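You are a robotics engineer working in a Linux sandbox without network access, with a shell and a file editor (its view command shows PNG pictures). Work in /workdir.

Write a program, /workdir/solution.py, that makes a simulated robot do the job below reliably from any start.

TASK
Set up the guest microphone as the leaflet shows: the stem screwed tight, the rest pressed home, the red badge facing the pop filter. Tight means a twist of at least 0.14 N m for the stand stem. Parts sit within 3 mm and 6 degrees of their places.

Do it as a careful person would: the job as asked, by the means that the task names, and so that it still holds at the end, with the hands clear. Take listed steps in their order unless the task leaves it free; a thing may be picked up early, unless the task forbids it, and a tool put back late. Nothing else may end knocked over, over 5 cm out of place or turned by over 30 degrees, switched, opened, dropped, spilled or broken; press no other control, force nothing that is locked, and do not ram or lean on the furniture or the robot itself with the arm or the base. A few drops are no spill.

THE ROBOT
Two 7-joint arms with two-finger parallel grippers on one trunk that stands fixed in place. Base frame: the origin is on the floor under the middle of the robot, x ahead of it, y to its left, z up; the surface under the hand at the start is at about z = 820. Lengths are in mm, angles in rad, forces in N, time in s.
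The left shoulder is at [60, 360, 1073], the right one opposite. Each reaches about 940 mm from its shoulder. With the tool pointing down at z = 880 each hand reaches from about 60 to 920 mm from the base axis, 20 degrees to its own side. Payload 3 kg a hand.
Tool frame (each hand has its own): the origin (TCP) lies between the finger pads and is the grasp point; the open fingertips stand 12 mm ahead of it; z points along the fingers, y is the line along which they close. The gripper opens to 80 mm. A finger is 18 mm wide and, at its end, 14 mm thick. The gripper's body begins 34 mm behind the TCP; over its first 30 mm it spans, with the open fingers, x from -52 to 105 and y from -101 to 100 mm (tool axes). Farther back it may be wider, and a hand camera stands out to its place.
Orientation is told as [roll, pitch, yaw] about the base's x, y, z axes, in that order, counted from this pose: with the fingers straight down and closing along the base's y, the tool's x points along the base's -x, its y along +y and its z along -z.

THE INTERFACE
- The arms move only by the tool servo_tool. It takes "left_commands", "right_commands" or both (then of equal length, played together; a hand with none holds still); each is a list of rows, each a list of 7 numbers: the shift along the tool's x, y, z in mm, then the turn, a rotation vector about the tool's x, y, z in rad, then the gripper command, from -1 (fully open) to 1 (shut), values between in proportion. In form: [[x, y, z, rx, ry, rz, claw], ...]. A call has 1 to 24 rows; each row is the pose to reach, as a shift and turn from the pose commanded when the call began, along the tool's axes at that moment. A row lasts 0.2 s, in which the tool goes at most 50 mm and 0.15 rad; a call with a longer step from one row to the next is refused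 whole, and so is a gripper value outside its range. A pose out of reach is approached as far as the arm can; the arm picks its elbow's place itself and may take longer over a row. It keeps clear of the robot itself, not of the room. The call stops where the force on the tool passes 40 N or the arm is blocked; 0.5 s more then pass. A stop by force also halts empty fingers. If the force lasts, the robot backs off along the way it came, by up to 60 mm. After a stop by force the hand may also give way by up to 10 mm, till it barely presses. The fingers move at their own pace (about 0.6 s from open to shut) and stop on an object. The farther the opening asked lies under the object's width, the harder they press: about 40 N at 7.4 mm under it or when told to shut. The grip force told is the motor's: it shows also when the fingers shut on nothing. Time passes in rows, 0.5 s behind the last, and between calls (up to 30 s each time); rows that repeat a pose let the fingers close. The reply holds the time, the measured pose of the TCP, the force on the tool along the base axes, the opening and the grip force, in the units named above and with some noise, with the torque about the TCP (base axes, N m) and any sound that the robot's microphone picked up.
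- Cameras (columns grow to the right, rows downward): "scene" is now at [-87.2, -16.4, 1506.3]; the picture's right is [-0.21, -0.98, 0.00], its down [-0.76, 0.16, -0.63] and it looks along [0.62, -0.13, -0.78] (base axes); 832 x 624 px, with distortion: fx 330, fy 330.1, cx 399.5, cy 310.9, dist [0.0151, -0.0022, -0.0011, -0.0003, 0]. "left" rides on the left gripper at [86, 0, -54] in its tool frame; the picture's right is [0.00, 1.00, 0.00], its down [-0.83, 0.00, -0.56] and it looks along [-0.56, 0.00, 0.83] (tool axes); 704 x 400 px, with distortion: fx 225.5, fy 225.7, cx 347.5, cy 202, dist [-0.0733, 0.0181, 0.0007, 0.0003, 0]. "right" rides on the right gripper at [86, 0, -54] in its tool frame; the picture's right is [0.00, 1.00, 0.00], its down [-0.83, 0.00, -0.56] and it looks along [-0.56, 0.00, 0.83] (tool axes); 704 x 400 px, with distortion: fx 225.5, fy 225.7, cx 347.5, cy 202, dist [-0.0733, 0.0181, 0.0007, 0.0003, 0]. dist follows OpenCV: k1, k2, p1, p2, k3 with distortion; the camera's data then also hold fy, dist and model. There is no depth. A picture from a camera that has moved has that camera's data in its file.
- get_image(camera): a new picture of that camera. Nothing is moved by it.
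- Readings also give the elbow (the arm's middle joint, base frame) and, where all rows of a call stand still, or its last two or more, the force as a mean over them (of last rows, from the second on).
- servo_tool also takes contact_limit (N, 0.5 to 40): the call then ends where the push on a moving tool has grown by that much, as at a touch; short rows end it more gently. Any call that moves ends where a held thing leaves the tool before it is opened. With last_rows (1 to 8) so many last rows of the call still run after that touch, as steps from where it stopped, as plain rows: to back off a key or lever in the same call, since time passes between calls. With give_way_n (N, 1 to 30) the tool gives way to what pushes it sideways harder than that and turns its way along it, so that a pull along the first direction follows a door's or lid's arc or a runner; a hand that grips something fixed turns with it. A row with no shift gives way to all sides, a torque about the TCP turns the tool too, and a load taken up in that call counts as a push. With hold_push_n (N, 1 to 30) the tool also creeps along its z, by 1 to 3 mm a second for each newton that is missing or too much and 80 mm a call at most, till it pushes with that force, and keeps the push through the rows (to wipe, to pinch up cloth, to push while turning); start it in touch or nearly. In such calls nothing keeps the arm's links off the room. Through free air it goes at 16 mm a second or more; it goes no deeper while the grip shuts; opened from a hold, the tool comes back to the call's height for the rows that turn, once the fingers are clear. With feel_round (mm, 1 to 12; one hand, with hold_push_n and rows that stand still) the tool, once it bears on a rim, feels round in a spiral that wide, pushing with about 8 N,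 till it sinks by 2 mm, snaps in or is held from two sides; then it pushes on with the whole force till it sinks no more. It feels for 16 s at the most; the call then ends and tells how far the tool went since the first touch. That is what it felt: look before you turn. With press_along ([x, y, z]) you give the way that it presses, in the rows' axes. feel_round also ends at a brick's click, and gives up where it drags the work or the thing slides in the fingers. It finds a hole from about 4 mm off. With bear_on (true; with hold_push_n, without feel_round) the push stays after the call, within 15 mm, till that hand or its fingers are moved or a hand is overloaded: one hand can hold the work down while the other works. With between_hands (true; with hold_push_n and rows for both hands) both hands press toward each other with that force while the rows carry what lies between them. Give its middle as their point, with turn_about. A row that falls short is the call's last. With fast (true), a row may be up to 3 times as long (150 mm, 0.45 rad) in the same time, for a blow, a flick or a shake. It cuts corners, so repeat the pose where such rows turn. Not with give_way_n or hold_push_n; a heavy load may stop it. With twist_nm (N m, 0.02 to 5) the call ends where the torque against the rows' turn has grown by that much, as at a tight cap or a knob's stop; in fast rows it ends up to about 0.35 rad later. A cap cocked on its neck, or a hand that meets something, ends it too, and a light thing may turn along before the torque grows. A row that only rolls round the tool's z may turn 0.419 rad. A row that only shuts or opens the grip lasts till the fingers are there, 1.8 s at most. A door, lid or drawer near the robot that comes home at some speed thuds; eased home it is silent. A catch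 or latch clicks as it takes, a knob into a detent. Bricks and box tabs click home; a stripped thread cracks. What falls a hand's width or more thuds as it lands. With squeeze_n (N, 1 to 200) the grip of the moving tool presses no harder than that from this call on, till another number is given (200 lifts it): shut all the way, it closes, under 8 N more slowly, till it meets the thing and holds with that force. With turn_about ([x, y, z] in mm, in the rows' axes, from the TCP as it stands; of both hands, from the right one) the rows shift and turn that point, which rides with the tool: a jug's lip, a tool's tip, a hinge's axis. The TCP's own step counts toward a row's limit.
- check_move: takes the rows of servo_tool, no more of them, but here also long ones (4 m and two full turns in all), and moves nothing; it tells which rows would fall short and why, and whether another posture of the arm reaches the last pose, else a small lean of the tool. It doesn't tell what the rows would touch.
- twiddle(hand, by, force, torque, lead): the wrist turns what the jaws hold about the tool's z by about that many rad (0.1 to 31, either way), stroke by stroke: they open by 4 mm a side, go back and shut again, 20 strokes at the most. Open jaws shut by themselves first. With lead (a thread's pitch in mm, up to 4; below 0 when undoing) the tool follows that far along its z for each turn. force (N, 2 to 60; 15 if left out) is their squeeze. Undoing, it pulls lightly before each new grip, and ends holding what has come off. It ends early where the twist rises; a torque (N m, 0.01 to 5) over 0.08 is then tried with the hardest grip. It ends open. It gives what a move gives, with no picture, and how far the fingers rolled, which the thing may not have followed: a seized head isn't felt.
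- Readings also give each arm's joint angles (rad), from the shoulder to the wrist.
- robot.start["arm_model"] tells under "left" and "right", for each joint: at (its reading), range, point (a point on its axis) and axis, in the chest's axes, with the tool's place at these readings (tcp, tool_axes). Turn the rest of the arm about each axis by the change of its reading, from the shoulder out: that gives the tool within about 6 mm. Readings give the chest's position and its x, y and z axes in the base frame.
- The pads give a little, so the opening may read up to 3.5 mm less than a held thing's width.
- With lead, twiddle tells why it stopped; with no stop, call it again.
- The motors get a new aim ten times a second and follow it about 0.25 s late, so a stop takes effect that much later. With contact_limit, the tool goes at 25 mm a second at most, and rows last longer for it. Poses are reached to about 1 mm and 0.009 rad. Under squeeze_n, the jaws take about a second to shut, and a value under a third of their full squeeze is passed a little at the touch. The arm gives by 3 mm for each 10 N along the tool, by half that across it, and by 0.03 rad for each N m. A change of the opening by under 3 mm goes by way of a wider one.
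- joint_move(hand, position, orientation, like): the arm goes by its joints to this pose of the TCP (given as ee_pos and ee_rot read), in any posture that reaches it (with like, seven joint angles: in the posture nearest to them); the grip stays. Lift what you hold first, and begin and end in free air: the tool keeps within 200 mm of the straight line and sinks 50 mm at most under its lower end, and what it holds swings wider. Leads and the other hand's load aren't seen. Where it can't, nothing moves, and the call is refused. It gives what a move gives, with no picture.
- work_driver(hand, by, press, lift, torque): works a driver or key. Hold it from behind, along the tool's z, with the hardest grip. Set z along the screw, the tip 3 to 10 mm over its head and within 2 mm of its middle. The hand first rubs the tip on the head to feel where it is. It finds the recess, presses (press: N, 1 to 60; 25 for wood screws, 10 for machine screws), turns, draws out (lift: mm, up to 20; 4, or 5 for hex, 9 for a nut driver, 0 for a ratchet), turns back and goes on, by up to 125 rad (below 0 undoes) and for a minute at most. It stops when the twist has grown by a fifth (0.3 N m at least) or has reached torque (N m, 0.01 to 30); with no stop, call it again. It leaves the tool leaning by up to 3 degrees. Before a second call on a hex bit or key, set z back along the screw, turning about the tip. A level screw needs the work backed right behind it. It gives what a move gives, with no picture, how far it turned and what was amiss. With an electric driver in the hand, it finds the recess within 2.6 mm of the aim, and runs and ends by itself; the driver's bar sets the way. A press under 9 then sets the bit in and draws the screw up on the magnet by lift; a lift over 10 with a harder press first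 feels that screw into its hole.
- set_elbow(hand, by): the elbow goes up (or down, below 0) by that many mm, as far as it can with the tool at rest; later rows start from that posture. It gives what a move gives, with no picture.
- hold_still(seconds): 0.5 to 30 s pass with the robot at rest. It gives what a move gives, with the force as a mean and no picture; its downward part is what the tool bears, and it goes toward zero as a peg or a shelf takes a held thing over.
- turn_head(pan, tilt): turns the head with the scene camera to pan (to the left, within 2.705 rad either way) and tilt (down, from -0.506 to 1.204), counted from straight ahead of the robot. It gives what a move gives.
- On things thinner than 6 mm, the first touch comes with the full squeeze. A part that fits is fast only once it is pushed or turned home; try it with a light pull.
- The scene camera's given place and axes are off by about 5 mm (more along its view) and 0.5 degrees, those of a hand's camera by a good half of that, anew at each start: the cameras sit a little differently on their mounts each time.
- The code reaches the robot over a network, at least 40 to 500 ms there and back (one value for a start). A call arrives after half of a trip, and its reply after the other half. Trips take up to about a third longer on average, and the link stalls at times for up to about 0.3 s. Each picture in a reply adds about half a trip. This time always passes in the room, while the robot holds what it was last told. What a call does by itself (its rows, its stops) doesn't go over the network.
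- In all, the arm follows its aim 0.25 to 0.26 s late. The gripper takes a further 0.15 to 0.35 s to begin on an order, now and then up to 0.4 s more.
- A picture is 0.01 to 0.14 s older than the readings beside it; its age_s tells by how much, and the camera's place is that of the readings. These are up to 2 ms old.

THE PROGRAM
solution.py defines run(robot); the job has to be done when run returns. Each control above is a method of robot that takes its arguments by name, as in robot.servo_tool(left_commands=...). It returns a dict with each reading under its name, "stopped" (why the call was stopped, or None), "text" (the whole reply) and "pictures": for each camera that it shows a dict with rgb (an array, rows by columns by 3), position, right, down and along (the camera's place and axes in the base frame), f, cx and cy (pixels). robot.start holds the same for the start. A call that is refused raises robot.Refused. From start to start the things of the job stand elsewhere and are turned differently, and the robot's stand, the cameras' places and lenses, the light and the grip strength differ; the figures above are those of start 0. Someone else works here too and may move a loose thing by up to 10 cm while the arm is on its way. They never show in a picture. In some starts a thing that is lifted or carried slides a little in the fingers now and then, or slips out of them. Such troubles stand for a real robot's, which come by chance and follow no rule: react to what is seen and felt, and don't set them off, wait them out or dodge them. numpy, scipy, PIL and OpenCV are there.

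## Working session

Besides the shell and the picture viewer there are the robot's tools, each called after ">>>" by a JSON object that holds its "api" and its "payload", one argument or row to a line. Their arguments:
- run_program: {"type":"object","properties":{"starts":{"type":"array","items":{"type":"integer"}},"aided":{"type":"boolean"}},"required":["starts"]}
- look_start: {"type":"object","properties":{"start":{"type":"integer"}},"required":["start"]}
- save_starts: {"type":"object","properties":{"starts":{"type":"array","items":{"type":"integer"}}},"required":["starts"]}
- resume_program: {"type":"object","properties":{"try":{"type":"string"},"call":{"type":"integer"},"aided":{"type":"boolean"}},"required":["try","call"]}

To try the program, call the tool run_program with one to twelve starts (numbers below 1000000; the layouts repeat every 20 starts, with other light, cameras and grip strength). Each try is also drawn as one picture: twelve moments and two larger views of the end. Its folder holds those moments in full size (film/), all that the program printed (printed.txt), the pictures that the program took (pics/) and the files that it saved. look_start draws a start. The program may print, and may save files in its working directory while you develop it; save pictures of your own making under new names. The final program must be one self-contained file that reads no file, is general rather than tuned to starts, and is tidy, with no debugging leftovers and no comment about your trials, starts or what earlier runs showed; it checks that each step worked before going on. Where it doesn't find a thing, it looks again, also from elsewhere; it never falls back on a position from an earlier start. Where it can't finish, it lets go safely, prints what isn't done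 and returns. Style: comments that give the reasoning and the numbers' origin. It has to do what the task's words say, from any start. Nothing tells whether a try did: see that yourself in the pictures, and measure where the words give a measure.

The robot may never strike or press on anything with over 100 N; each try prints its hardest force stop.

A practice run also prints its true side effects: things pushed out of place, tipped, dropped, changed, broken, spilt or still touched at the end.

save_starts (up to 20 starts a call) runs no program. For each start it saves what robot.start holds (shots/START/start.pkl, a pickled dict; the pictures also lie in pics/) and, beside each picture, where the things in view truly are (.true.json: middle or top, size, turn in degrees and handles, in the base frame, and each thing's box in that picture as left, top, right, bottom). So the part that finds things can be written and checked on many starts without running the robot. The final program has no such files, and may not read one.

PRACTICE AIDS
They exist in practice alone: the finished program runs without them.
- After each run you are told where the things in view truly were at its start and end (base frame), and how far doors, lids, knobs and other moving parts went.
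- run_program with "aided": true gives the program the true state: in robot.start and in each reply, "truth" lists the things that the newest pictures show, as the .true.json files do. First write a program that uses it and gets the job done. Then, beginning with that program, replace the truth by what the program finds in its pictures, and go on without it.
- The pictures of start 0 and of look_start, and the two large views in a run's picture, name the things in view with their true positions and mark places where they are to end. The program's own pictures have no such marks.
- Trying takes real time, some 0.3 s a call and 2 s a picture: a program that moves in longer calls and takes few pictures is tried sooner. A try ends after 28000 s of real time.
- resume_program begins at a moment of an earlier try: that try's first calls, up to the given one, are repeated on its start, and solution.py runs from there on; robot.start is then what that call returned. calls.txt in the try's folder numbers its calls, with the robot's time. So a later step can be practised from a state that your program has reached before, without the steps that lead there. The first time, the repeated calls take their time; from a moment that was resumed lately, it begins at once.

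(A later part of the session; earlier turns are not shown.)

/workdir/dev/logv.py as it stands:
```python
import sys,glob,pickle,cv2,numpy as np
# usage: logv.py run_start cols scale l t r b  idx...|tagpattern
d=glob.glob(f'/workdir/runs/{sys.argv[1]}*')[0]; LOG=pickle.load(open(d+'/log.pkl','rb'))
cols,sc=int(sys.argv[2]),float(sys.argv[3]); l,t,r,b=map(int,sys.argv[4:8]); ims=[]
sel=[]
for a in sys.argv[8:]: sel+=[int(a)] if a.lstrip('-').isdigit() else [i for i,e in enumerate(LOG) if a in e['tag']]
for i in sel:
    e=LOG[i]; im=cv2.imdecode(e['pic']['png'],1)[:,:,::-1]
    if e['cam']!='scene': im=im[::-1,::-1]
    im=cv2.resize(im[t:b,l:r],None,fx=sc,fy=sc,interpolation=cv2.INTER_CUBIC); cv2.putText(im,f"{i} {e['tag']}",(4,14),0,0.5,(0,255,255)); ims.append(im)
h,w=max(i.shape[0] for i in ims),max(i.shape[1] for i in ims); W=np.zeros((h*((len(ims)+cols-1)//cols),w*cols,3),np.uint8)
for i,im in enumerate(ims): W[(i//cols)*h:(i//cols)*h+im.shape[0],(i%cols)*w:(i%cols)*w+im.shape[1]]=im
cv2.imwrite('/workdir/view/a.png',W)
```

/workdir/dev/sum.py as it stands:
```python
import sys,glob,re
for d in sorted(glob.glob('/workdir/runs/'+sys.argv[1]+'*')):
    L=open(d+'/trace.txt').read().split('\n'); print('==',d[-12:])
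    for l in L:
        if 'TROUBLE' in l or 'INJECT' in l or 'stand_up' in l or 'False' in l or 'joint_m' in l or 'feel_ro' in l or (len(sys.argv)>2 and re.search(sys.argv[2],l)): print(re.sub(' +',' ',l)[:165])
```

>>> {"api": "run_program", "payload": {
  "starts": [106,107,108,109],
  "aided": true
}}

```text
start 106: the program ran to its end; ended at 313 s after 140 calls; force stops 0; side effects: gm stem on the floor; picture: runs/027_start106/film.png
truly, at the start (base frame, mm): guest microphone middle [393.0, -377.0, 884.0], turned 178.0 degrees; stand stem middle [364.0, -184.0, 855.0], turned 52.0 degrees; shock mount middle [526.0, -39.0, 845.0], turned -75.0 degrees; foam hood middle [470.0, -340.0, 851.0], turned 120.0 degrees; pop filter middle [466.0, 68.0, 827.0], turned -95.0 degrees; microphone foot middle [470.0, -165.0, 845.0], turned -90.0 degrees; spray bottle trigger middle [222.0, -645.0, 1045.0], turned to -0.0 degrees (shut 0.0, open 20.0); leaflet middle [699.0, -165.0, 953.0], turned -90.0 degrees; water jug middle [630.0, 230.0, 925.0], turned -90.0 degrees; teaspoon middle [420.0, 220.0, 827.0], turned -5.0 degrees; spray bottle middle [185.0, -645.0, 955.0], turned -180.0 degrees; mug middle [315.0, -660.0, 867.0], turned 110.0 degrees; cards drawer middle [463.0, -136.0, 691.0], slid to 0.0 (shut 0.0, open 300.0); mug middle [430.0, 320.0, 867.0], turned 180.0 degrees; on air switch middle [808.0, -515.0, 1120.0], turned to -0.0 degrees (shut 0.0, open 24.0); script sheet middle [455.0, -720.0, 820.0], its own corners [[369.0, -815.0, 820.0], [516.0, -833.0, 821.0], [541.0, -625.0, 820.0], [394.0, -607.0, 820.0]], 100% lying open
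truly, at the end (base frame, mm): guest microphone middle [393.0, -377.0, 884.0], turned 178.0 degrees; shock mount middle [526.0, -39.0, 845.0], turned -75.0 degrees; foam hood middle [470.0, -340.0, 851.0], turned 120.0 degrees; pop filter middle [466.0, 68.0, 827.0], turned -95.0 degrees; microphone foot middle [470.0, -165.0, 845.0], turned -90.0 degrees; leaflet middle [699.0, -165.0, 953.0], turned -90.0 degrees; mug middle [430.0, 320.0, 867.0], turned 180.0 degrees; cards drawer middle [463.0, -136.0, 691.0], slid to -0.0 (shut 0.0, open 300.0); teaspoon middle [420.0, 220.0, 827.0], turned -5.0 degrees; kettle switch middle [563.0, 513.0, 858.0], turned to 0.0 degrees (shut 0.0, open 14.0); water jug middle [630.0, 230.0, 925.0], turned -90.0 degrees; kettle middle [660.0, 537.0, 934.0], turned -90.0 degrees
truly, parts that move: spray bottle trigger turns from 0 (shut) to 20 (open) degrees: -0 at the start, -0 to -0 on the way, -0 at the end; cards drawer slides from 0 (shut) to 300 (open) mm: 0 at the start, 0 to 0 on the way, -0 at the end; on air switch turns from 0 (shut) to 24 (open) degrees: -0 at the start, -0 to -0 on the way, -0 at the end; kettle lid turns from 0 (shut) to 82 (open) degrees: -0 at the start, -0 to -0 on the way, -0 at the end; kettle switch turns from 0 (shut) to 14 (open) degrees: 0 at the start, 0 to 0 on the way, 0 at the end; cleaning drawer slides from 0 (shut) to 300 (open) mm: 0 at the start, 0 to 0 on the way, 0 at the end
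Trying again: the stem is not firmly in the fingers.
Trying again: the stem is not where it was.
Trying again: the stem was not found.
Trying again: the stem is not firmly in the fingers.
Trying again: the stem was not found.
Trying again: the stem was not found.
Traceback (most recent call last):
  File "solution.py", line 1297, in run
    try: _run(_Robot(robot))
         ~~~~^^^^^^^^^^^^^^^
  File "solution.py", line 1225, in run
    job.work()
    ~~~~~~~~^^
  File "solution.py", line 1209, in work
    self.survey(looks)
    ~~~~~~~~~~~^^^^^^^
  File "solution.py", line 1320, in _s
    if attempt>=2 and _os.path.exists('/workdir/dev/drop.txt'): raise SystemError('dev stop')
                                                                ^^^^^^^^^^^^^^^^^^^^^^^^^^^^^
SystemError: dev stop

start 107: the program ran to its end; ended at 678 s after 401 calls; force stops 0; side effects: none; picture: runs/027_start107/film.png
truly, at the start (base frame, mm): guest microphone middle [468.0, -193.0, 884.0], turned 22.0 degrees; stand stem middle [507.0, 74.0, 855.0], turned -126.0 degrees; shock mount middle [593.0, 77.0, 845.0], turned 0.0 degrees; foam hood middle [586.0, -208.0, 851.0], turned 26.0 degrees; pop filter middle [505.0, 183.0, 827.0], turned -91.0 degrees; water jug middle [680.0, 330.0, 925.0], turned -90.0 degrees; teaspoon middle [470.0, 320.0, 827.0], turned -5.0 degrees; microphone foot middle [520.0, -65.0, 845.0], turned -90.0 degrees; mug middle [480.0, 420.0, 867.0], turned 180.0 degrees; tumbler middle [750.0, 200.0, 1368.0], turned -90.0 degrees; leaflet middle [754.0, -93.0, 953.0], turned -90.0 degrees; tumbler middle [750.0, 100.0, 1368.0], turned -90.0 degrees; succulent middle [760.0, -130.0, 1374.0], turned -90.0 degrees; spray bottle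 trigger middle [272.0, -545.0, 1045.0], turned to -0.0 degrees (shut 0.0, open 20.0); mug middle [780.0, 370.0, 1369.0], turned 140.0 degrees; cards drawer middle [513.0, -36.0, 691.0], slid to 0.0 (shut 0.0, open 300.0)
truly, at the end (base frame, mm): guest microphone middle [520.0, -65.0, 988.0], turned -88.0 degrees; stand stem middle [521.0, -65.0, 882.0], turned 92.0 degrees; shock mount middle [521.0, -65.0, 929.0], turned -138.0 degrees; foam hood middle [520.0, -65.0, 1034.0], turned 49.0 degrees; pop filter middle [465.0, -65.0, 955.0], turned -91.0 degrees; spray bottle trigger middle [272.0, -545.0, 1045.0], turned to -0.0 degrees (shut 0.0, open 20.0); mug middle [480.0, 420.0, 867.0], turned 180.0 degrees; spray bottle middle [235.0, -545.0, 955.0], turned -180.0 degrees; mug middle [365.0, -560.0, 867.0], turned 110.0 degrees; teaspoon middle [470.0, 320.0, 827.0], turned -5.0 degrees; water jug middle [680.0, 330.0, 925.0], turned -90.0 degrees; tumbler middle [230.0, -635.0, 866.0], turned -90.0 degrees; script sheet middle [505.0, -620.0, 820.0], its own corners [[419.0, -715.0, 820.0], [566.0, -733.0, 821.0], [591.0, -525.0, 820.0], [444.0, -507.0, 820.0]], 100% lying open; kettle switch middle [613.0, 613.0, 858.0], turned to 0.0 degrees (shut 0.0, open 14.0); coaster middle [355.0, -675.0, 823.0], turned -73.0 degrees
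truly, parts that move: spray bottle trigger turns from 0 (shut) to 20 (open) degrees: -0 at the start, -0 to -0 on the way, -0 at the end; cards drawer slides from 0 (shut) to 300 (open) mm: 0 at the start, 0 to 0 on the way, 0 at the end; kettle switch turns from 0 (shut) to 14 (open) degrees: 0 at the start, 0 to 0 on the way, 0 at the end; kettle lid turns from 0 (shut) to 82 (open) degrees: -0 at the start, -0 to -0 on the way, -0 at the end; on air switch turns from 0 (shut) to 24 (open) degrees: -0 at the start, -0 to -0 on the way, -0 at the end; cleaning drawer slides from 0 (shut) to 300 (open) mm: 0 at the start, 0 to 0 on the way, 0 at the end; stationery drawer slides from 0 (shut) to 300 (open) mm: 0 at the start, 0 to 0 on the way, 0 at the end
Trying again: the shock mount is not firmly in the fingers.
Trying again: the shock mount had fallen over.
Trying again: the foam hood is not firmly in the fingers.
Trying again: the pop filter is not firmly in the fingers.
The microphone is set up.

start 108: the program ran to its end; ended at 625 s after 315 calls; force stops 8, the hardest at 40 N; side effects: gm stem on the floor; picture: runs/027_start108/film.png
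truly, at the start (base frame, mm): guest microphone middle [323.0, -276.0, 884.0], turned 1.0 degrees; stand stem middle [346.0, -170.0, 855.0], turned 120.0 degrees; shock mount middle [496.0, 68.0, 845.0], turned -64.0 degrees; foam hood middle [488.0, -203.0, 851.0], turned 97.0 degrees; pop filter middle [397.0, 190.0, 827.0], turned -96.0 degrees; on air switch middle [758.0, -415.0, 1120.0], turned to -0.0 degrees (shut 0.0, open 24.0); water jug middle [580.0, 330.0, 925.0], turned -90.0 degrees; leaflet middle [649.0, -65.0, 953.0], turned -90.0 degrees; microphone foot middle [420.0, -65.0, 845.0], turned -90.0 degrees; tumbler middle [650.0, 100.0, 1368.0], turned -90.0 degrees; tumbler middle [650.0, 200.0, 1368.0], turned -90.0 degrees; teaspoon middle [370.0, 320.0, 827.0], turned -5.0 degrees; spray bottle trigger middle [172.0, -545.0, 1045.0], turned to -0.0 degrees (shut 0.0, open 20.0); mug middle [265.0, -560.0, 867.0], turned 110.0 degrees; script sheet middle [405.0, -620.0, 820.0], its own corners [[319.0, -715.0, 820.0], [466.0, -733.0, 821.0], [491.0, -525.0, 820.0], [344.0, -507.0, 820.0]], 100% lying open; mug middle [380.0, 420.0, 867.0], turned 180.0 degrees
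truly, at the end (base frame, mm): guest microphone middle [323.0, -276.0, 884.0], turned 1.0 degrees; shock mount middle [496.0, 68.0, 845.0], turned -64.0 degrees; foam hood middle [488.0, -203.0, 851.0], turned 97.0 degrees; pop filter middle [397.0, 190.0, 827.0], turned -96.0 degrees; spray bottle trigger middle [172.0, -545.0, 1045.0], turned to -0.0 degrees (shut 0.0, open 20.0); mug middle [380.0, 420.0, 867.0], turned 180.0 degrees; water jug middle [580.0, 330.0, 925.0], turned -90.0 degrees; teaspoon middle [370.0, 320.0, 827.0], turned -5.0 degrees; mug middle [265.0, -560.0, 867.0], turned 110.0 degrees; spray bottle middle [135.0, -545.0, 955.0], turned -180.0 degrees; mug middle [680.0, 370.0, 1369.0], turned 140.0 degrees; kettle lid middle [611.0, 665.0, 1035.0], turned to -0.0 degrees (shut 0.0, open 82.0); on air switch middle [758.0, -415.0, 1120.0], turned to -0.0 degrees (shut 0.0, open 24.0); tumbler middle [650.0, 200.0, 1368.0], turned -90.0 degrees; kettle switch middle [513.0, 613.0, 858.0], turned to 0.0 degrees (shut 0.0, open 14.0); script sheet middle [405.0, -620.0, 820.0], its own corners [[319.0, -715.0, 820.0], [466.0, -733.0, 821.0], [491.0, -525.0, 820.0], [344.0, -507.0, 820.0]], 100% lying open
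truly, parts that move: on air switch turns from 0 (shut) to 24 (open) degrees: -0 at the start, -0 to -0 on the way, -0 at the end; spray bottle trigger turns from 0 (shut) to 20 (open) degrees: -0 at the start, -0 to -0 on the way, -0 at the end; kettle lid turns from 0 (shut) to 82 (open) degrees: -0 at the start, -0 to -0 on the way, -0 at the end; kettle switch turns from 0 (shut) to 14 (open) degrees: 0 at the start, 0 to 0 on the way, 0 at the end; cards drawer slides from 0 (shut) to 300 (open) mm: 0 at the start, 0 to 0 on the way, 0 at the end; cleaning drawer slides from 0 (shut) to 300 (open) mm: 0 at the start, 0 to 0 on the way, 0 at the end
Trying again: the stem is not firmly in the fingers.
Trying again: the fingers do not get round the stem.
Trying again: the fingers do not get round the stem.
Trying again: the stem had fallen over.
Trying again: the stem was not found.
Trying again: the left hand was stopped on its way.
Trying again: the left hand was stopped on its way.
Trying again: the left hand was stopped on its way.
Trying again: the left hand was stopped on its way.
Trying again: the left hand was stopped on its way.
Trying again: the left hand was stopped on its way.
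Trying again: the left hand was stopped on its way.
Not fitted: stem, shock mount, microphone, foam hood, pop filter.

start 109: the program ran to its end; ended at 615 s after 351 calls; force stops 0; side effects: none; picture: runs/027_start109/film.png
truly, at the start (base frame, mm): guest microphone middle [504.0, -203.0, 884.0], turned 150.0 degrees; stand stem middle [526.0, 44.0, 855.0], turned 20.0 degrees; shock mount middle [599.0, 65.0, 845.0], turned -91.0 degrees; foam hood middle [610.0, -229.0, 851.0], turned -92.0 degrees; pop filter middle [584.0, 186.0, 827.0], turned -90.0 degrees; water jug middle [730.0, 330.0, 925.0], turned -90.0 degrees; teaspoon middle [520.0, 320.0, 827.0], turned -5.0 degrees; tumbler middle [800.0, 200.0, 1368.0], turned -90.0 degrees; tumbler middle [800.0, 100.0, 1368.0], turned -90.0 degrees; mug middle [530.0, 420.0, 867.0], turned 180.0 degrees; spray bottle trigger middle [322.0, -545.0, 1045.0], turned to -0.0 degrees (shut 0.0, open 20.0); microphone foot middle [570.0, -65.0, 845.0], turned -90.0 degrees; mug middle [830.0, 370.0, 1369.0], turned 140.0 degrees; leaflet middle [800.0, -102.0, 953.0], turned -89.0 degrees; kettle base plug middle [908.0, 480.0, 980.0], turned -90.0 degrees; spray bottle middle [285.0, -545.0, 955.0], turned 180.0 degrees
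truly, at the end (base frame, mm): guest microphone middle [504.0, -203.0, 884.0], turned 150.0 degrees; stand stem middle [669.0, -64.0, 833.0], turned -178.0 degrees; shock mount middle [599.0, 65.0, 845.0], turned -91.0 degrees; foam hood middle [610.0, -229.0, 851.0], turned -92.0 degrees; pop filter middle [584.0, 186.0, 827.0], turned -90.0 degrees; spray bottle trigger middle [322.0, -545.0, 1045.0], turned to -0.0 degrees (shut 0.0, open 20.0); spray bottle middle [285.0, -545.0, 955.0], turned 180.0 degrees; mug middle [530.0, 420.0, 867.0], turned 180.0 degrees; mug middle [415.0, -560.0, 867.0], turned 110.0 degrees; teaspoon middle [520.0, 320.0, 827.0], turned -5.0 degrees; tumbler middle [280.0, -635.0, 866.0], turned -90.0 degrees; water jug middle [730.0, 330.0, 925.0], turned -90.0 degrees; coaster middle [405.0, -675.0, 823.0], turned -73.0 degrees; script sheet middle [555.0, -620.0, 820.0], its own corners [[469.0, -715.0, 820.0], [615.0, -733.0, 821.0], [641.0, -525.0, 820.0], [494.0, -507.0, 820.0]], 100% lying open
truly, parts that move: spray bottle trigger turns from 0 (shut) to 20 (open) degrees: -0 at the start, -0 to -0 on the way, -0 at the end; cards drawer slides from 0 (shut) to 300 (open) mm: 0 at the start, 0 to 0 on the way, 0 at the end; on air switch turns from 0 (shut) to 24 (open) degrees: -0 at the start, -0 to -0 on the way, -0 at the end; cleaning drawer slides from 0 (shut) to 300 (open) mm: 0 at the start, 0 to 0 on the way, 0 at the end
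Trying again: the stem is not firmly in the fingers.
Trying again: the stem is not firmly in the fingers.
Trying again: the fingers do not get round the stem.
Trying again: the fingers do not get round the stem.
Trying again: the fingers do not get round the stem.
Trying again: the fingers do not get round the stem.
Trying again: the fingers do not get round the stem.
Trying again: the fingers do not get round the stem.
Trying again: the fingers do not get round the stem.
Trying again: the fingers do not get round the stem.
Trying again: the fingers do not get round the stem.
Trying again: the fingers do not get round the stem.
Not fitted: stem, shock mount, microphone, foam hood, pop filter.
```

```bash
cd /workdir && python3 dev/sum.py 027 "  stem at|  shock mount at|pick |track" | grep -v "shock mount at.*tilt 0.0" | cut -c1-170 | awk '/^==/{n=0} n++<32'
```

```text
== 027_start106
 stem at [ 363.7 -184.3 855.5] tilt 0.0 spin 0.0 T[364 -184 855] y52 t0
 38.0 track stem #21 L6 stem at [ 364.5 -184.2 855.5] tilt 0.0 spin 0.0 T[364 -184 855] y52 t0 sup 0.75 pres 0.83
 43.9 track stem #26 L7 stem at [ 364.6 -184. 855.5] tilt 0.0 spin 0.0 T[364 -184 855] y52 t0 sup 0.77 pres 0.85
 45.7 pick stem #27 L7 right yaw 0 w 24.4 g 33 clear 22
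 48.5 INJECT stem 65 T[408 -178 925] y72 t0
 51.4 TROUBLE the stem is not firmly in the fingers | stem T[267 -203 37] y15 t2
 stem at [ 413.3 -340.4 1098.4] tilt 157.8 spin -111.6 T[267 -202 35] y15 t0
 97.8 TROUBLE the stem is not where it was | stem T[267 -202 35] y15 t0
 128.0 TROUBLE the stem was not found | stem T[267 -202 35] y15 t0
 stem at [ 372.2 -490.4 832.8] tilt 68.8 spin -8.0 T[267 -202 35] y15 t0
 219.7 track stem #95 L27 stem at [ 374.5 -481.8 850. ] tilt 79.5 spin -0.8 T[267 -202 35] y15 t0 sup 0.33 pres 1.00
 225.2 track stem #100 L28 stem at [ 376.1 -483.6 847.3] tilt 76.6 spin -1.5 T[267 -202 35] y15 t0 sup 0.36 pres 0.72
 229.1 pick stem #104 L28 right yaw -83 w 0.0 g 26 clear -17
 229.9 TROUBLE the stem is not firmly in the fingers | stem T[267 -202 35] y15 t0
 259.0 TROUBLE the stem was not found | stem T[267 -202 35] y15 t0
 313.2 TROUBLE the stem was not found | stem T[267 -202 35] y15 t0
== 027_start107
 stem at [506.7 74.6 855.5] tilt 0.0 spin 0.0 T[507 74 855] y-126 t0
 38.3 track stem #21 L6 stem at [507.6 74.3 855.6] tilt 0.0 spin -0.0 T[507 74 855] y-126 t0 sup 0.59 pres 0.58
 44.3 track stem #26 L7 stem at [507.7 74.8 855.6] tilt 0.0 spin -0.0 T[507 74 855] y-126 t0 sup 0.60 pres 0.79
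 47.0 pick stem #28 L7 right yaw 0 w 24.1 g 38 clear 25
 54.4 INJECT stem 3 T[519 -61 909] y86 t0
 227.5 pick shock mount #111 L18 right yaw -18 w 55.7 g 38 clear 27
 231.5 INJECT shock mount 33 T[534 -37 957] y16 t0
 235.4 TROUBLE the shock mount is not firmly in the fingers | shock mount T[618 134 843] y52 t63
 shock mount at [617.5 135.5 842.2] tilt 65.0 spin -58.2 T[618 134 843] y52 t63
 278.6 track shock mount #138 L25 shock mount at [618.6 134.2 842.2] tilt 65.0 spin -62.6 T[618 134 843] y52 t63 sup 0.59 pres 1.00
 284.6 track shock mount #143 L26 shock mount at [618.8 133.7 842.2] tilt 65.0 spin -65.9 T[618 134 843] y52 t63 sup 0.49 pres 1.00
 288.9 pick shock mount #147 L26 left yaw -5 w 56.9 g 38 clear 0
 306.4 stand_up shock mount #156 L26 T[429 50 845] y-138 t0
 306.4 TROUBLE the shock mount had fallen over | shock mount T[429 50 845] y-138 t0
 shock mount at [428.8 49.2 846. ] tilt 0.1 spin 159.5 T[429 50 845] y-138 t0
 346.1 track shock mount #178 L33 shock mount at [428.9 49.5 846. ] tilt 0.1 spin 159.5 T[429 50 845] y-138 t0 sup 0.88 pres 0.98
 351.4 track shock mount #183 L34 shock mount at [427.9 49.6 845.9] tilt 0.1 spin 159.7 T[429 50 845] y-138 t0 sup 0.73 pres 0.90
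 354.2 pick shock mount #185 L34 right yaw -2 w 55.4 g 38 clear 21
 376.0 track microphone #203 L39 microphone at [ 466.9 -192.8 883.8] tilt 0.0 spin -0.2 T[468 -193 884] y22 t0 sup 0.72 pres 0.97
 378.5 track microphone #206 L40 microphone at [ 467.4 -192.9 883.8] tilt 0.0 spin -69.4 T[468 -193 884] y22 t0 sup 0.73 pres 0.83
 384.4 track microphone #211 L41 microphone at [ 467.6 -192.7 883.8] tilt 0.0 spin -69.5 T[468 -193 884] y22 t0 sup 0.69 pres 0.88
 388.5 pick microphone #215 L41 right yaw 80 w 35.4 g 38 clear 55
 394.1 INJECT microphone 3 T[519 -71 1036] y-85 t1
 421.5 track foam hood #241 L46 foam hood at [ 585.8 -208.3 851.2] tilt 0.0 spin 0.0 T[586 -208 851] y26 t0 sup 0.86 pres 1.00
 427.3 track foam hood #246 L47 foam hood at [ 585.5 -208.3 851.3] tilt 0.0 spin 0.0 T[586 -208 851] y26 t0 sup 0.66 pres 1.00
 431.4 pick foam hood #250 L47 right yaw 0 w 54.6 g 38 clear 24
 435.6 INJECT foam hood 22 T[531 -85 1102] y17 t0
 438.8 TROUBLE the foam hood is not firmly in the fingers | foam hood T[610 -254 851] y38 t0
 466.8 #270 joint_m l positio=[380.0, 380.0, 1140.0] orienta=[0, 0, 0] like=[0, -0.8, 0, 2.6, 0, 1.3, 0] [380.1, 380.0, 1140.0] y-0 w 79.9 | 
 486.4 track foam hood #280 L54 foam hood at [ 609.9 -253.3 851. ] tilt 0.0 spin -0.0 T[610 -254 851] y38 t0 sup 0.88 pres 1.00
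 492.1 track foam hood #285 L55 foam hood at [ 609.8 -253.4 851.2] tilt 0.0 spin -0.0 T[610 -254 851] y38 t0 sup 0.65 pres 1.00
== 027_start108
 stem at [ 345.9 -170.7 855.5] tilt 0.0 spin -0.0 T[346 -170 855] y120 t0
 39.8 track stem #21 L6 stem at [ 345.7 -170.3 855.5] tilt 0.0 spin -0.0 T[346 -170 855] y120 t0 sup 0.67 pres 0.58
 45.8 track stem #26 L7 stem at [ 345.5 -170.6 855.5] tilt 0.0 spin -0.0 T[346 -170 855] y120 t0 sup 0.63 pres 0.79
 50.0 pick stem #30 L7 right yaw -60 w 24.5 g 32 clear 21
 54.1 INJECT stem 50 T[389 -109 926] y-175 t0
 57.0 TROUBLE the stem is not firmly in the fingers | stem T[359 -147 836] y128 t107
 stem at [ 361.4 -152. 821.6] tilt 107.5 spin 152.6 T[359 -147 836] y128 t107
 98.8 track stem #56 L14 stem at [ 367.9 -136.8 810.3] tilt 102.0 spin 149.1 T[359 -147 836] y128 t107 sup 0.40 pres 1.00
 104.4 TROUBLE the fingers do not get round the stem | stem T[359 -147 836] y128 t107
 stem at [ 361.9 -151.5 822. ] tilt 109.3 spin 111.9 T[359 -147 836] y128 t107
 147.9 track stem #81 L21 stem at [ 364.9 -141.6 809.1] tilt 101.2 spin 122.0 T[359 -147 836] y128 t107 sup 0.45 pres 1.00
 153.4 TROUBLE the fingers do not get round the stem | stem T[359 -147 836] y128 t107
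 stem at [ 361.2 -139.8 811.4] tilt 98.7 spin 131.7 T[359 -147 836] y128 t107
 189.7 track stem #108 L28 stem at [ 363.5 -136.5 812.4] tilt 94.7 spin 140.9 T[359 -147 836] y128 t107 sup 0.45 pres 1.00
 193.4 track stem #112 L29 stem at [ 360.7 -142.4 827.1] tilt 93.7 spin 143.7 T[359 -147 836] y128 t107 sup 0.48 pres 1.00
 197.3 pick stem #115 L29 right yaw 62 w 23.2 g 32 clear 11
 218.9 stand_up stem #135 L29 T[420 -82 13] y160 t91
 218.9 TROUBLE the stem had fallen over | stem T[420 -82 13] y160 t91
 247.0 TROUBLE the stem was not found | stem T[710 -221 13] y137 t90
 stem at [ 325.6 -302.9 832.4] tilt 91.5 spin -71.2 T[710 -221 13] y137 t90
 342.2 TROUBLE the left hand was stopped on its way | 
 stem at [ 324.5 -305. 832.4] tilt 91.5 spin -71.7 T[710 -221 13] y137 t90
 387.4 TROUBLE the left hand was stopped on its way | 
 stem at [ 324.5 -305. 832.4] tilt 91.5 spin -71.4 T[710 -221 13] y137 t90
 434.1 TROUBLE the left hand was stopped on its way | 
 stem at [ 324.4 -304.4 832.4] tilt 91.5 spin -71.7 T[710 -221 13] y137 t90
 480.1 TROUBLE the left hand was stopped on its way | 
 stem at [ 324.3 -304.8 832.4] tilt 91.5 spin -71.6 T[710 -221 13] y137 t90
 526.5 TROUBLE the left hand was stopped on its way | 
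 stem at [ 324.4 -304.6 832.4] tilt 91.5 spin -71.4 T[710 -221 13] y137 t90
 572.0 TROUBLE the left hand was stopped on its way | 
== 027_start109
 stem at [525.8 44. 855.5] tilt 0.0 spin -0.0 T[526 44 855] y20 t0
 36.4 track stem #21 L6 stem at [526.6 43.5 855.5] tilt 0.0 spin -0.0 T[526 44 855] y20 t0 sup 0.71 pres 0.78
 42.6 track stem #26 L7 stem at [526.5 43.8 855.6] tilt 0.0 spin -0.0 T[526 44 855] y20 t0 sup 0.65 pres 0.87
 46.9 pick stem #30 L7 right yaw -24 w 24.0 g 22 clear 19
 47.7 TROUBLE the stem is not firmly in the fingers | stem T[527 42 856] y16 t2
 stem at [526. 42. 855.5] tilt 0.0 spin 0.0 T[527 41 855] y16 t0
 87.1 track stem #52 L14 stem at [527. 41.3 855.5] tilt 0.0 spin -0.0 T[527 41 855] y16 t0 sup 0.75 pres 0.86
 93.6 track stem #57 L15 stem at [526.9 41.4 855.6] tilt 0.0 spin -0.0 T[527 41 855] y16 t0 sup 0.60 pres 0.79
 97.9 pick stem #61 L15 right yaw -24 w 24.0 g 22 clear 19
 101.3 INJECT stem 2 T[569 -61 909] y88 t0
 104.3 TROUBLE the stem is not firmly in the fingers | stem T[669 -64 833] y-178 t90
 stem at [668.1 -63.6 832.4] tilt 90.0 spin 99.7 T[669 -64 833] y-178 t90
 155.9 track stem #88 L22 stem at [666.8 -62.5 832.4] tilt 90.0 spin 92.8 T[669 -64 833] y-178 t90 sup 0.51 pres 0.95
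 159.7 TROUBLE the fingers do not get round the stem | stem T[669 -64 833] y-178 t90
 stem at [668.4 -63.2 832.3] tilt 90.0 spin 93.7 T[669 -64 833] y-178 t90
 204.5 track stem #117 L29 stem at [666.6 -63. 832.3] tilt 90.0 spin 91.9 T[669 -64 833] y-178 t90 sup 0.59 pres 0.89
 208.5 TROUBLE the fingers do not get round the stem | stem T[669 -64 833] y-178 t90
 stem at [668.2 -63.6 832.3] tilt 90.0 spin 92.2 T[669 -64 833] y-178 t90
 252.6 track stem #145 L36 stem at [667. -65.8 832.3] tilt 90.0 spin 89.6 T[669 -64 833] y-178 t90 sup 0.47 pres 1.00
 256.6 TROUBLE the fingers do not get round the stem | stem T[669 -64 833] y-178 t90
 stem at [668.3 -63.4 832.3] tilt 90.0 spin 90.6 T[669 -64 833] y-178 t90
 303.1 track stem #174 L43 stem at [667. -62.7 832.3] tilt 90.0 spin 90.6 T[669 -64 833] y-178 t90 sup 0.48 pres 0.78
 307.2 TROUBLE the fingers do not get round the stem | stem T[669 -64 833] y-178 t90
 stem at [668.4 -63.2 832.3] tilt 90.0 spin 91.0 T[669 -64 833] y-178 t90
 353.2 track stem #202 L50 stem at [667.1 -62.4 832.3] tilt 90.0 spin 90.6 T[669 -64 833] y-178 t90 sup 0.49 pres 0.89
 357.4 TROUBLE the fingers do not get round the stem | stem T[669 -64 833] y-178 t90
 stem at [668.1 -63.5 832.3] tilt 90.0 spin 91.2 T[669 -64 833] y-178 t90
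 402.3 track stem #231 L57 stem at [666.9 -62.3 832.3] tilt 90.0 spin 90.9 T[669 -64 833] y-178 t90 sup 0.48 pres 0.87
 406.8 TROUBLE the fingers do not get round the stem | stem T[669 -64 833] y-178 t90
 stem at [668.3 -63.5 832.3] tilt 90.0 spin 91.0 T[669 -64 833] y-178 t90
 452.9 track stem #259 L64 stem at [666.9 -67.9 832.3] tilt 90.0 spin 90.6 T[669 -64 833] y-178 t90 sup 0.48 pres 1.00
```

```bash
cd /workdir && grep -n "" runs/027_start108/all.txt | sed -n '/#11[3-9] /p;/#12[0-9] /p;/#13[0-6] /p' | cut -c1-60,60-230 | sed 's/  */ /g' | cut -c1-210; echo; grep -E "#(8[6-9]|9[0-2]) " runs/027_start109/all.txt | sed 's/  */ /g' | cut -c1-260; grep -m2 edges runs/027_start109/trace.txt runs/027_start108/trace.txt; python3 dev/logv.py 027_start108 2 1 0 0 704 400 10 13 14 29; cp view/a.png view/b.png;  python3 dev/logv.py 027_start109 2 1 0 0 704 400 21 22
```

```text
82: 194.6 #113 servo_tool right [359.8, -141.1, 852.4] [ 0. 5. 62.] [ 0.3 -0. 0.4 2.8 -0.1 0.5 -0.4] [123.1, -311.1, 1387.6] 52.7 0.0 [-0.3, -0.3, -0.2] 
83: 195.4 #114 servo_tool right [360.8, -142.8, 852.4] [ 0. 5. 62.] [ 0.2 -0. 0.4 2.8 -0.1 0.5 -0.4] [123.1, -311.1, 1387.6] 52.7 0.1 [0.4, -0.6, -0.5] 
84: 197.3 #115 servo_tool right [360.3, -142.9, 852.1] [ 0. 5. 62.] [ 0.2 -0. 0.4 2.8 -0.1 0.5 -0.4] [123.1, -311.1, 1387.6] 23.2 31.8 [0.2, -0.1, -1.3] 
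85: 198.1 #116 servo_tool right [360.1, -141.8, 876.7] [ 0. 5. 62.] [ 0.3 -0.1 0.4 2.8 0. 0.5 -0.4] [96.9, -320.2, 1395.6] 23.2 31.7 [1.1, 0.4, -0.8] 
86: 199.1 #117 servo_tool right [359.7, -140.3, 917.1] [ 0. 5. 62.] [ 0.3 -0.2 0.4 2.7 0.1 0.7 -0.5] [59.4, -331.7, 1397.0] 23.2 31.8 [0.2, 0.4, -0.1] 
87: 202.3 #118 servo_tool right [351.7, -257.5, 999.9] [ 0. 0. 163.] [ 0.5 -0.7 -0.1 2.9 -0.1 0.9 -2.4] [-57.4, -433.4, 1366.7] 23.2 31.5 [0.5, 0.7, -0.7] 
88: 203.1 #119 servo_tool right [352.0, -257.9, 1020.4] [ 0. 0. 163.] [ 0.5 -0.7 -0.1 2.9 -0.1 1. -2.4] [-70.1, -435.0, 1364.1] 23.2 31.7 [0.6, 0.6, 0.1] 
89: 205.1 #120 servo_tool right [348.5, -256.5, 1020.1] [ 0. 30. 163.] [ 1.3 -1.3 -0.8 3. -1.3 1.4 -1.5] [33.4, -657.3, 1217.0] 23.2 31.4 [-0.1, 0.1, -0.5] right hand out of reach, approached as far as the arm 
90: 205.9 #121 set_elbow right by=300 [348.7, -256.3, 1019.7] [ 0. 30. 163.] [ 1.3 -1.3 -0.8 3. -1.3 1.4 -1.5] [32.3, -650.4, 1215.4] 23.2 32.5 [0.0, 0.5, -1.7] right hand out of reach, approached as far as the
91: 206.7 #122 servo_tool right [348.5, -255.2, 1019.5] [ 0. 30. 163.] [ 1.3 -1.3 -0.8 3. -1.3 1.4 -1.5] [35.4, -654.5, 1220.4] 23.2 32.2 [-0.1, 0.2, -0.9] right hand out of reach, approached as far as the arm 
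92: 207.6 #123 set_elbow right by=300 [348.5, -255.2, 1019.5] [ 0. 30. 163.] [ 1.3 -1.3 -0.8 3. -1.3 1.4 -1.5] [35.4, -654.5, 1220.4] 23.2 31.3 [0.3, -0.7, 0.2] right hand out of reach, approached as far as the
93: 208.6 #124 servo_tool right contact=3 [348.5, -254.0, 1018.8] [ -0. 31. 163.] [ 1.3 -1.3 -0.8 3. -1.3 1.4 -1.5] [38.0, -651.7, 1213.8] 23.2 32.1 [-0.5, 0.2, -0.1] right hand out of reach, approached as far 
94: 209.6 #125 servo_tool right contact=3 [348.5, -254.1, 1018.8] [ -0. 31. 163.] [ 1.3 -1.3 -0.8 3. -1.3 1.4 -1.5] [38.0, -651.7, 1213.8] 23.2 32.2 [-0.8, -0.3, -1.7] right hand out of reach, approached as far
95: 210.3 #126 servo_tool right contact=3 [348.5, -254.1, 1018.8] [ -0. 31. 163.] [ 1.3 -1.3 -0.8 3. -1.3 1.4 -1.5] [38.0, -651.7, 1213.8] 23.2 32.2 [0.4, 0.2, -0.6] right hand out of reach, approached as far a
96: 211.3 #127 servo_tool right contact=3 [348.5, -254.0, 1018.8] [ -0. 31. 163.] [ 1.3 -1.3 -0.8 3. -1.3 1.4 -1.5] [38.0, -651.7, 1213.8] 23.2 32.1 [-0.1, 0.4, -0.6] right hand out of reach, approached as far 
97: 212.1 #128 servo_tool right contact=3 [348.5, -254.1, 1018.8] [ -0. 31. 163.] [ 1.3 -1.3 -0.8 3. -1.3 1.4 -1.5] [38.0, -651.7, 1213.8] 23.2 32.0 [0.3, 0.1, -0.9] right hand out of reach, approached as far a
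98: 213.1 #129 servo_tool right contact=3 [348.5, -254.1, 1018.8] [ -0. 31. 163.] [ 1.3 -1.3 -0.8 3. -1.3 1.4 -1.5] [38.0, -651.7, 1213.8] 23.2 32.1 [-0.7, -0.3, -0.1] right hand out of reach, approached as far
99: 214.4 #130 servo_tool right contact=3 [349.2, -247.3, 1017.2] [ 0. 32. 163.] [ 1.3 -1.2 -0.8 3. -1.3 1.3 -1.5] [40.7, -647.3, 1229.0] 23.2 32.1 [-0.2, -1.1, -0.5] right hand out of reach, approached as far 
100: 215.2 #131 servo_tool right contact=3 [349.1, -247.4, 1017.2] [ 0. 32. 163.] [ 1.3 -1.2 -0.8 3. -1.3 1.3 -1.5] [40.7, -647.3, 1229.0] 23.2 31.6 [0.1, -0.1, -0.6] right hand out of reach, approached as far 
101: 216.2 #132 servo_tool right contact=3 [349.1, -247.4, 1017.2] [ 0. 32. 163.] [ 1.3 -1.2 -0.8 3. -1.3 1.3 -1.5] [40.7, -647.3, 1229.0] 23.2 32.1 [1.1, 0.1, -1.6] right hand out of reach, approached as far a
102: 217.0 #133 servo_tool right contact=3 [349.1, -247.4, 1017.2] [ 0. 32. 163.] [ 1.3 -1.2 -0.8 3. -1.3 1.3 -1.5] [40.7, -647.3, 1229.0] 23.2 31.9 [0.7, -0.1, -1.5] right hand out of reach, approached as far 
103: 218.1 #134 servo_tool right [349.1, -247.4, 1017.2] [ 0. 32. 163.] [ 1.3 -1.2 -0.8 3. -1.3 1.3 -1.5] [40.7, -647.3, 1229.0] 51.9 0.1 [0.3, 1.0, 0.0] heard: thud
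104: 218.9 #135 servo_tool right [333.2, -243.5, 1040.2] [ 0. 32. 163.] [ 1.3 -1.3 -0.6 3. -1.2 1.4 -1.5] [35.0, -651.2, 1222.7] 51.9 0.0 [-0.8, 0.5, 0.6] heard: thud
105: 219.7 #136 servo_tool left [379.4, 382.0, 1139.3] [-0. 0. 0.] [-0.3 -0.8 0.1 2.6 0.1 1.3 -0.2] [-91.7, 305.6, 1352.6] 79.9 0.0 [0.2, -0.2, -0.1] 

 154.9 #86 servo_tool left [670.0, -53.1, 961.3] [ -0. -9. -87.] [ 0.2 0.7 0.6 1.4 -0.3 1. -0.8] [313.5, 276.7, 1260.5] 51.7 0.0 [-0.2, -0.1, 0.5] 
 155.9 #87 servo_tool left [667.1, -52.6, 882.3] [ 0. -10. -87.] [ 0.2 0.8 0.5 1.5 -0.3 0.8 -0.8] [329.3, 273.9, 1238.7] 51.7 0.0 [0.7, 0.1, -1.7] 
 156.9 #89 servo_tool left [667.8, -50.9, 884.7] [ 0. -10. -87.] [ 0.2 0.8 0.5 1.5 -0.3 0.8 -0.8] [325.7, 273.7, 1240.2] 51.7 0.0 [0.1, 0.5, 0.0] 
 157.9 #90 servo_tool left [666.1, -51.8, 883.1] [ -0. -10. -88.] [ 0.2 0.8 0.5 1.5 -0.3 0.8 -0.8] [326.7, 271.8, 1238.2] 51.7 0.0 [-0.9, 0.0, 0.0] 
 158.7 #91 servo_tool left [667.3, -52.2, 883.2] [ -0. -10. -88.] [ 0.2 0.8 0.5 1.5 -0.3 0.8 -0.8] [325.6, 271.1, 1239.2] 51.7 0.0 [-0.6, 0.1, 0.6] 
 159.7 #92 servo_tool left contact=5 [667.4, -52.9, 882.1] [ 0. -10. -88.] [ 0.2 0.8 0.5 1.5 -0.3 0.8 -0.8] [325.2, 273.4, 1237.6] 51.7 0.0 [-0.1, -1.0, 0.1] stopped in row 2 (left hand): touch
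runs/027_start109/trace.txt:  25.1  survey  #18 L5 edges -148 136 cams [ 86.9   0.2 -53.7] [ 84.   -1.5 -53.8]
runs/027_start109/trace.txt:  75.5  survey  #49 L13 edges -148 136 cams [ 86.9   0.2 -53.7] [ 84.   -1.5 -53.8]
runs/027_start108/trace.txt:  24.3  survey  #18 L5 edges -152 132 cams [ 89.9   0.4 -58.6] [ 80.7   0.6 -49.9]
runs/027_start108/trace.txt:  83.1  survey  #53 L13 edges -152 132 cams [ 89.9   0.4 -58.6] [ 80.7   0.6 -49.9]
```

View /workdir/view/b.png

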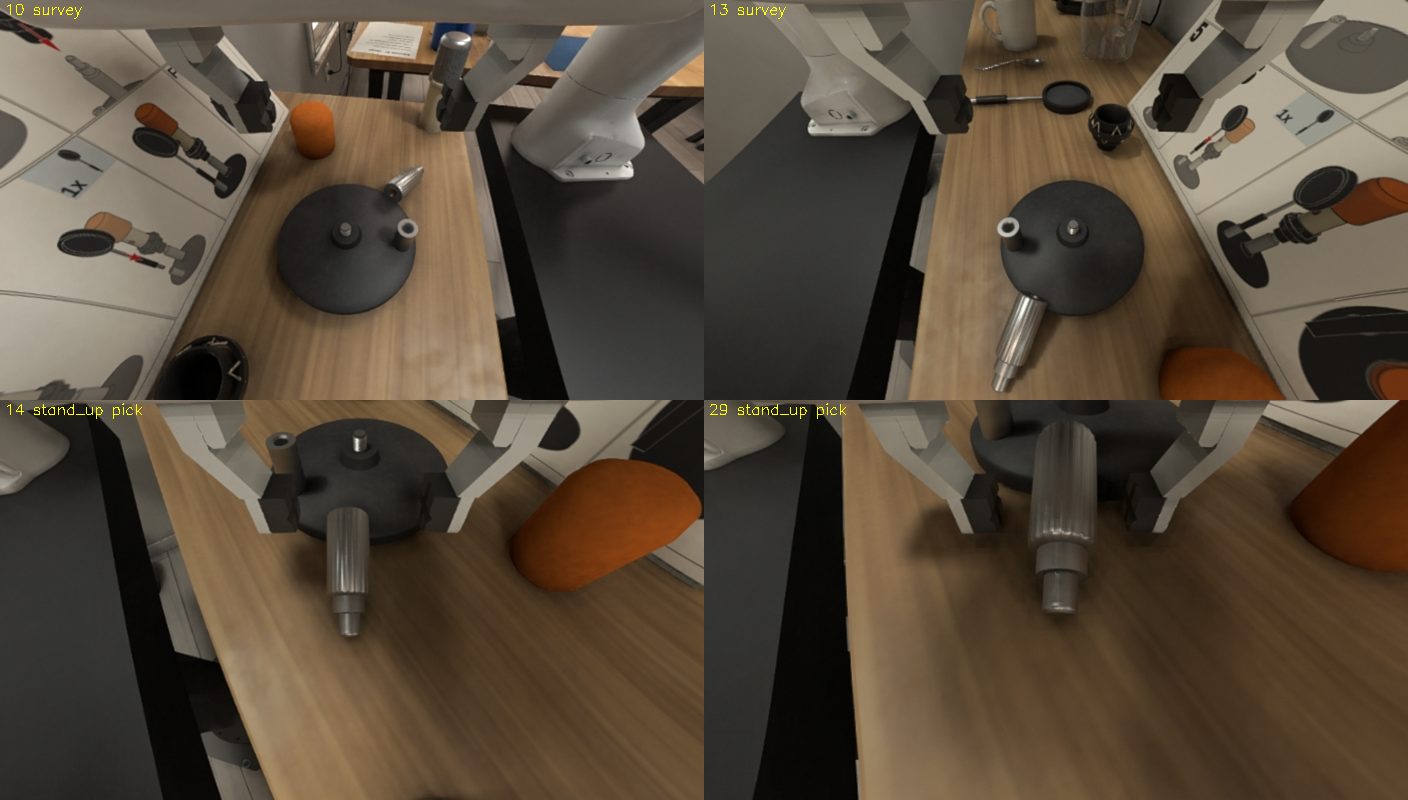

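View /workdir/view/a.png

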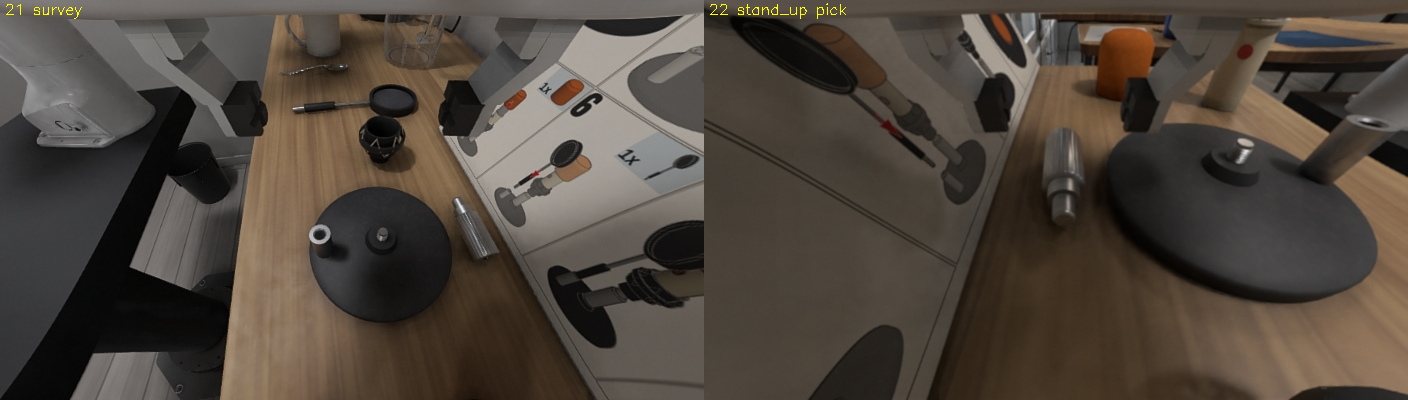

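```bash
cd /workdir && ls runs | sed 's/_start.*//' | uniq -c | tr '\n' ' '; echo; for d in runs/02*; do [ -f $d/trace.txt ] && awk -v d=$d '/INJECT/{inj=1} / pick /{p=$0} /TROUBLE.*(firmly|slip|shifted|left the)/{ if(!inj){split(p,a," "); print substr(d,6), "picked", a[1], $0}; inj=0}' $d/trace.txt; done | sed 's/  */ /g' | cut -c1-170
```

```text
      1 003       1 004       1 005       1 006       1 007       1 008       1 009       1 010       1 011       1 012       1 013       1 014       1 015       1 016       1 017       1 018       4 020      12 021       1 022       6 023       6 024       6 025       4 026       4 027 
023_start100 picked 380.2 385.0 TROUBLE the pop filter is not firmly in the fingers | pop filter T[449 27 827] y-96 t90
023_start102 picked 366.4 367.4 TROUBLE the stem is not firmly in the fingers | stem T[597 49 887] y76 t0
023_start110 picked 337.6 340.5 TROUBLE the foam hood is not firmly in the fingers | foam hood T[493 -195 851] y141 t0
023_start110 picked 515.8 516.6 TROUBLE the pop filter is not firmly in the fingers | pop filter T[422 -64 958] y-85 t5
023_start117 picked 514.6 535.5 TROUBLE the pop filter is not firmly in the fingers | pop filter T[571 -163 858] y-9 t80
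024_start102 picked 755.5 758.5 TROUBLE the pop filter is not firmly in the fingers | pop filter T[688 176 827] y-91 t90
024_start117 picked 60.1 62.7 TROUBLE the stem is not firmly in the fingers | stem T[687 -128 839] y-153 t86
026_start101 picked 445.1 447.7 TROUBLE the microphone is not firmly in the fingers | microphone T[391 -267 884] y-101 t0
027_start106 picked 229.1 229.9 TROUBLE the stem is not firmly in the fingers | stem T[267 -202 35] y15 t0
027_start109 picked 46.9 47.7 TROUBLE the stem is not firmly in the fingers | stem T[527 42 856] y16 t2
```

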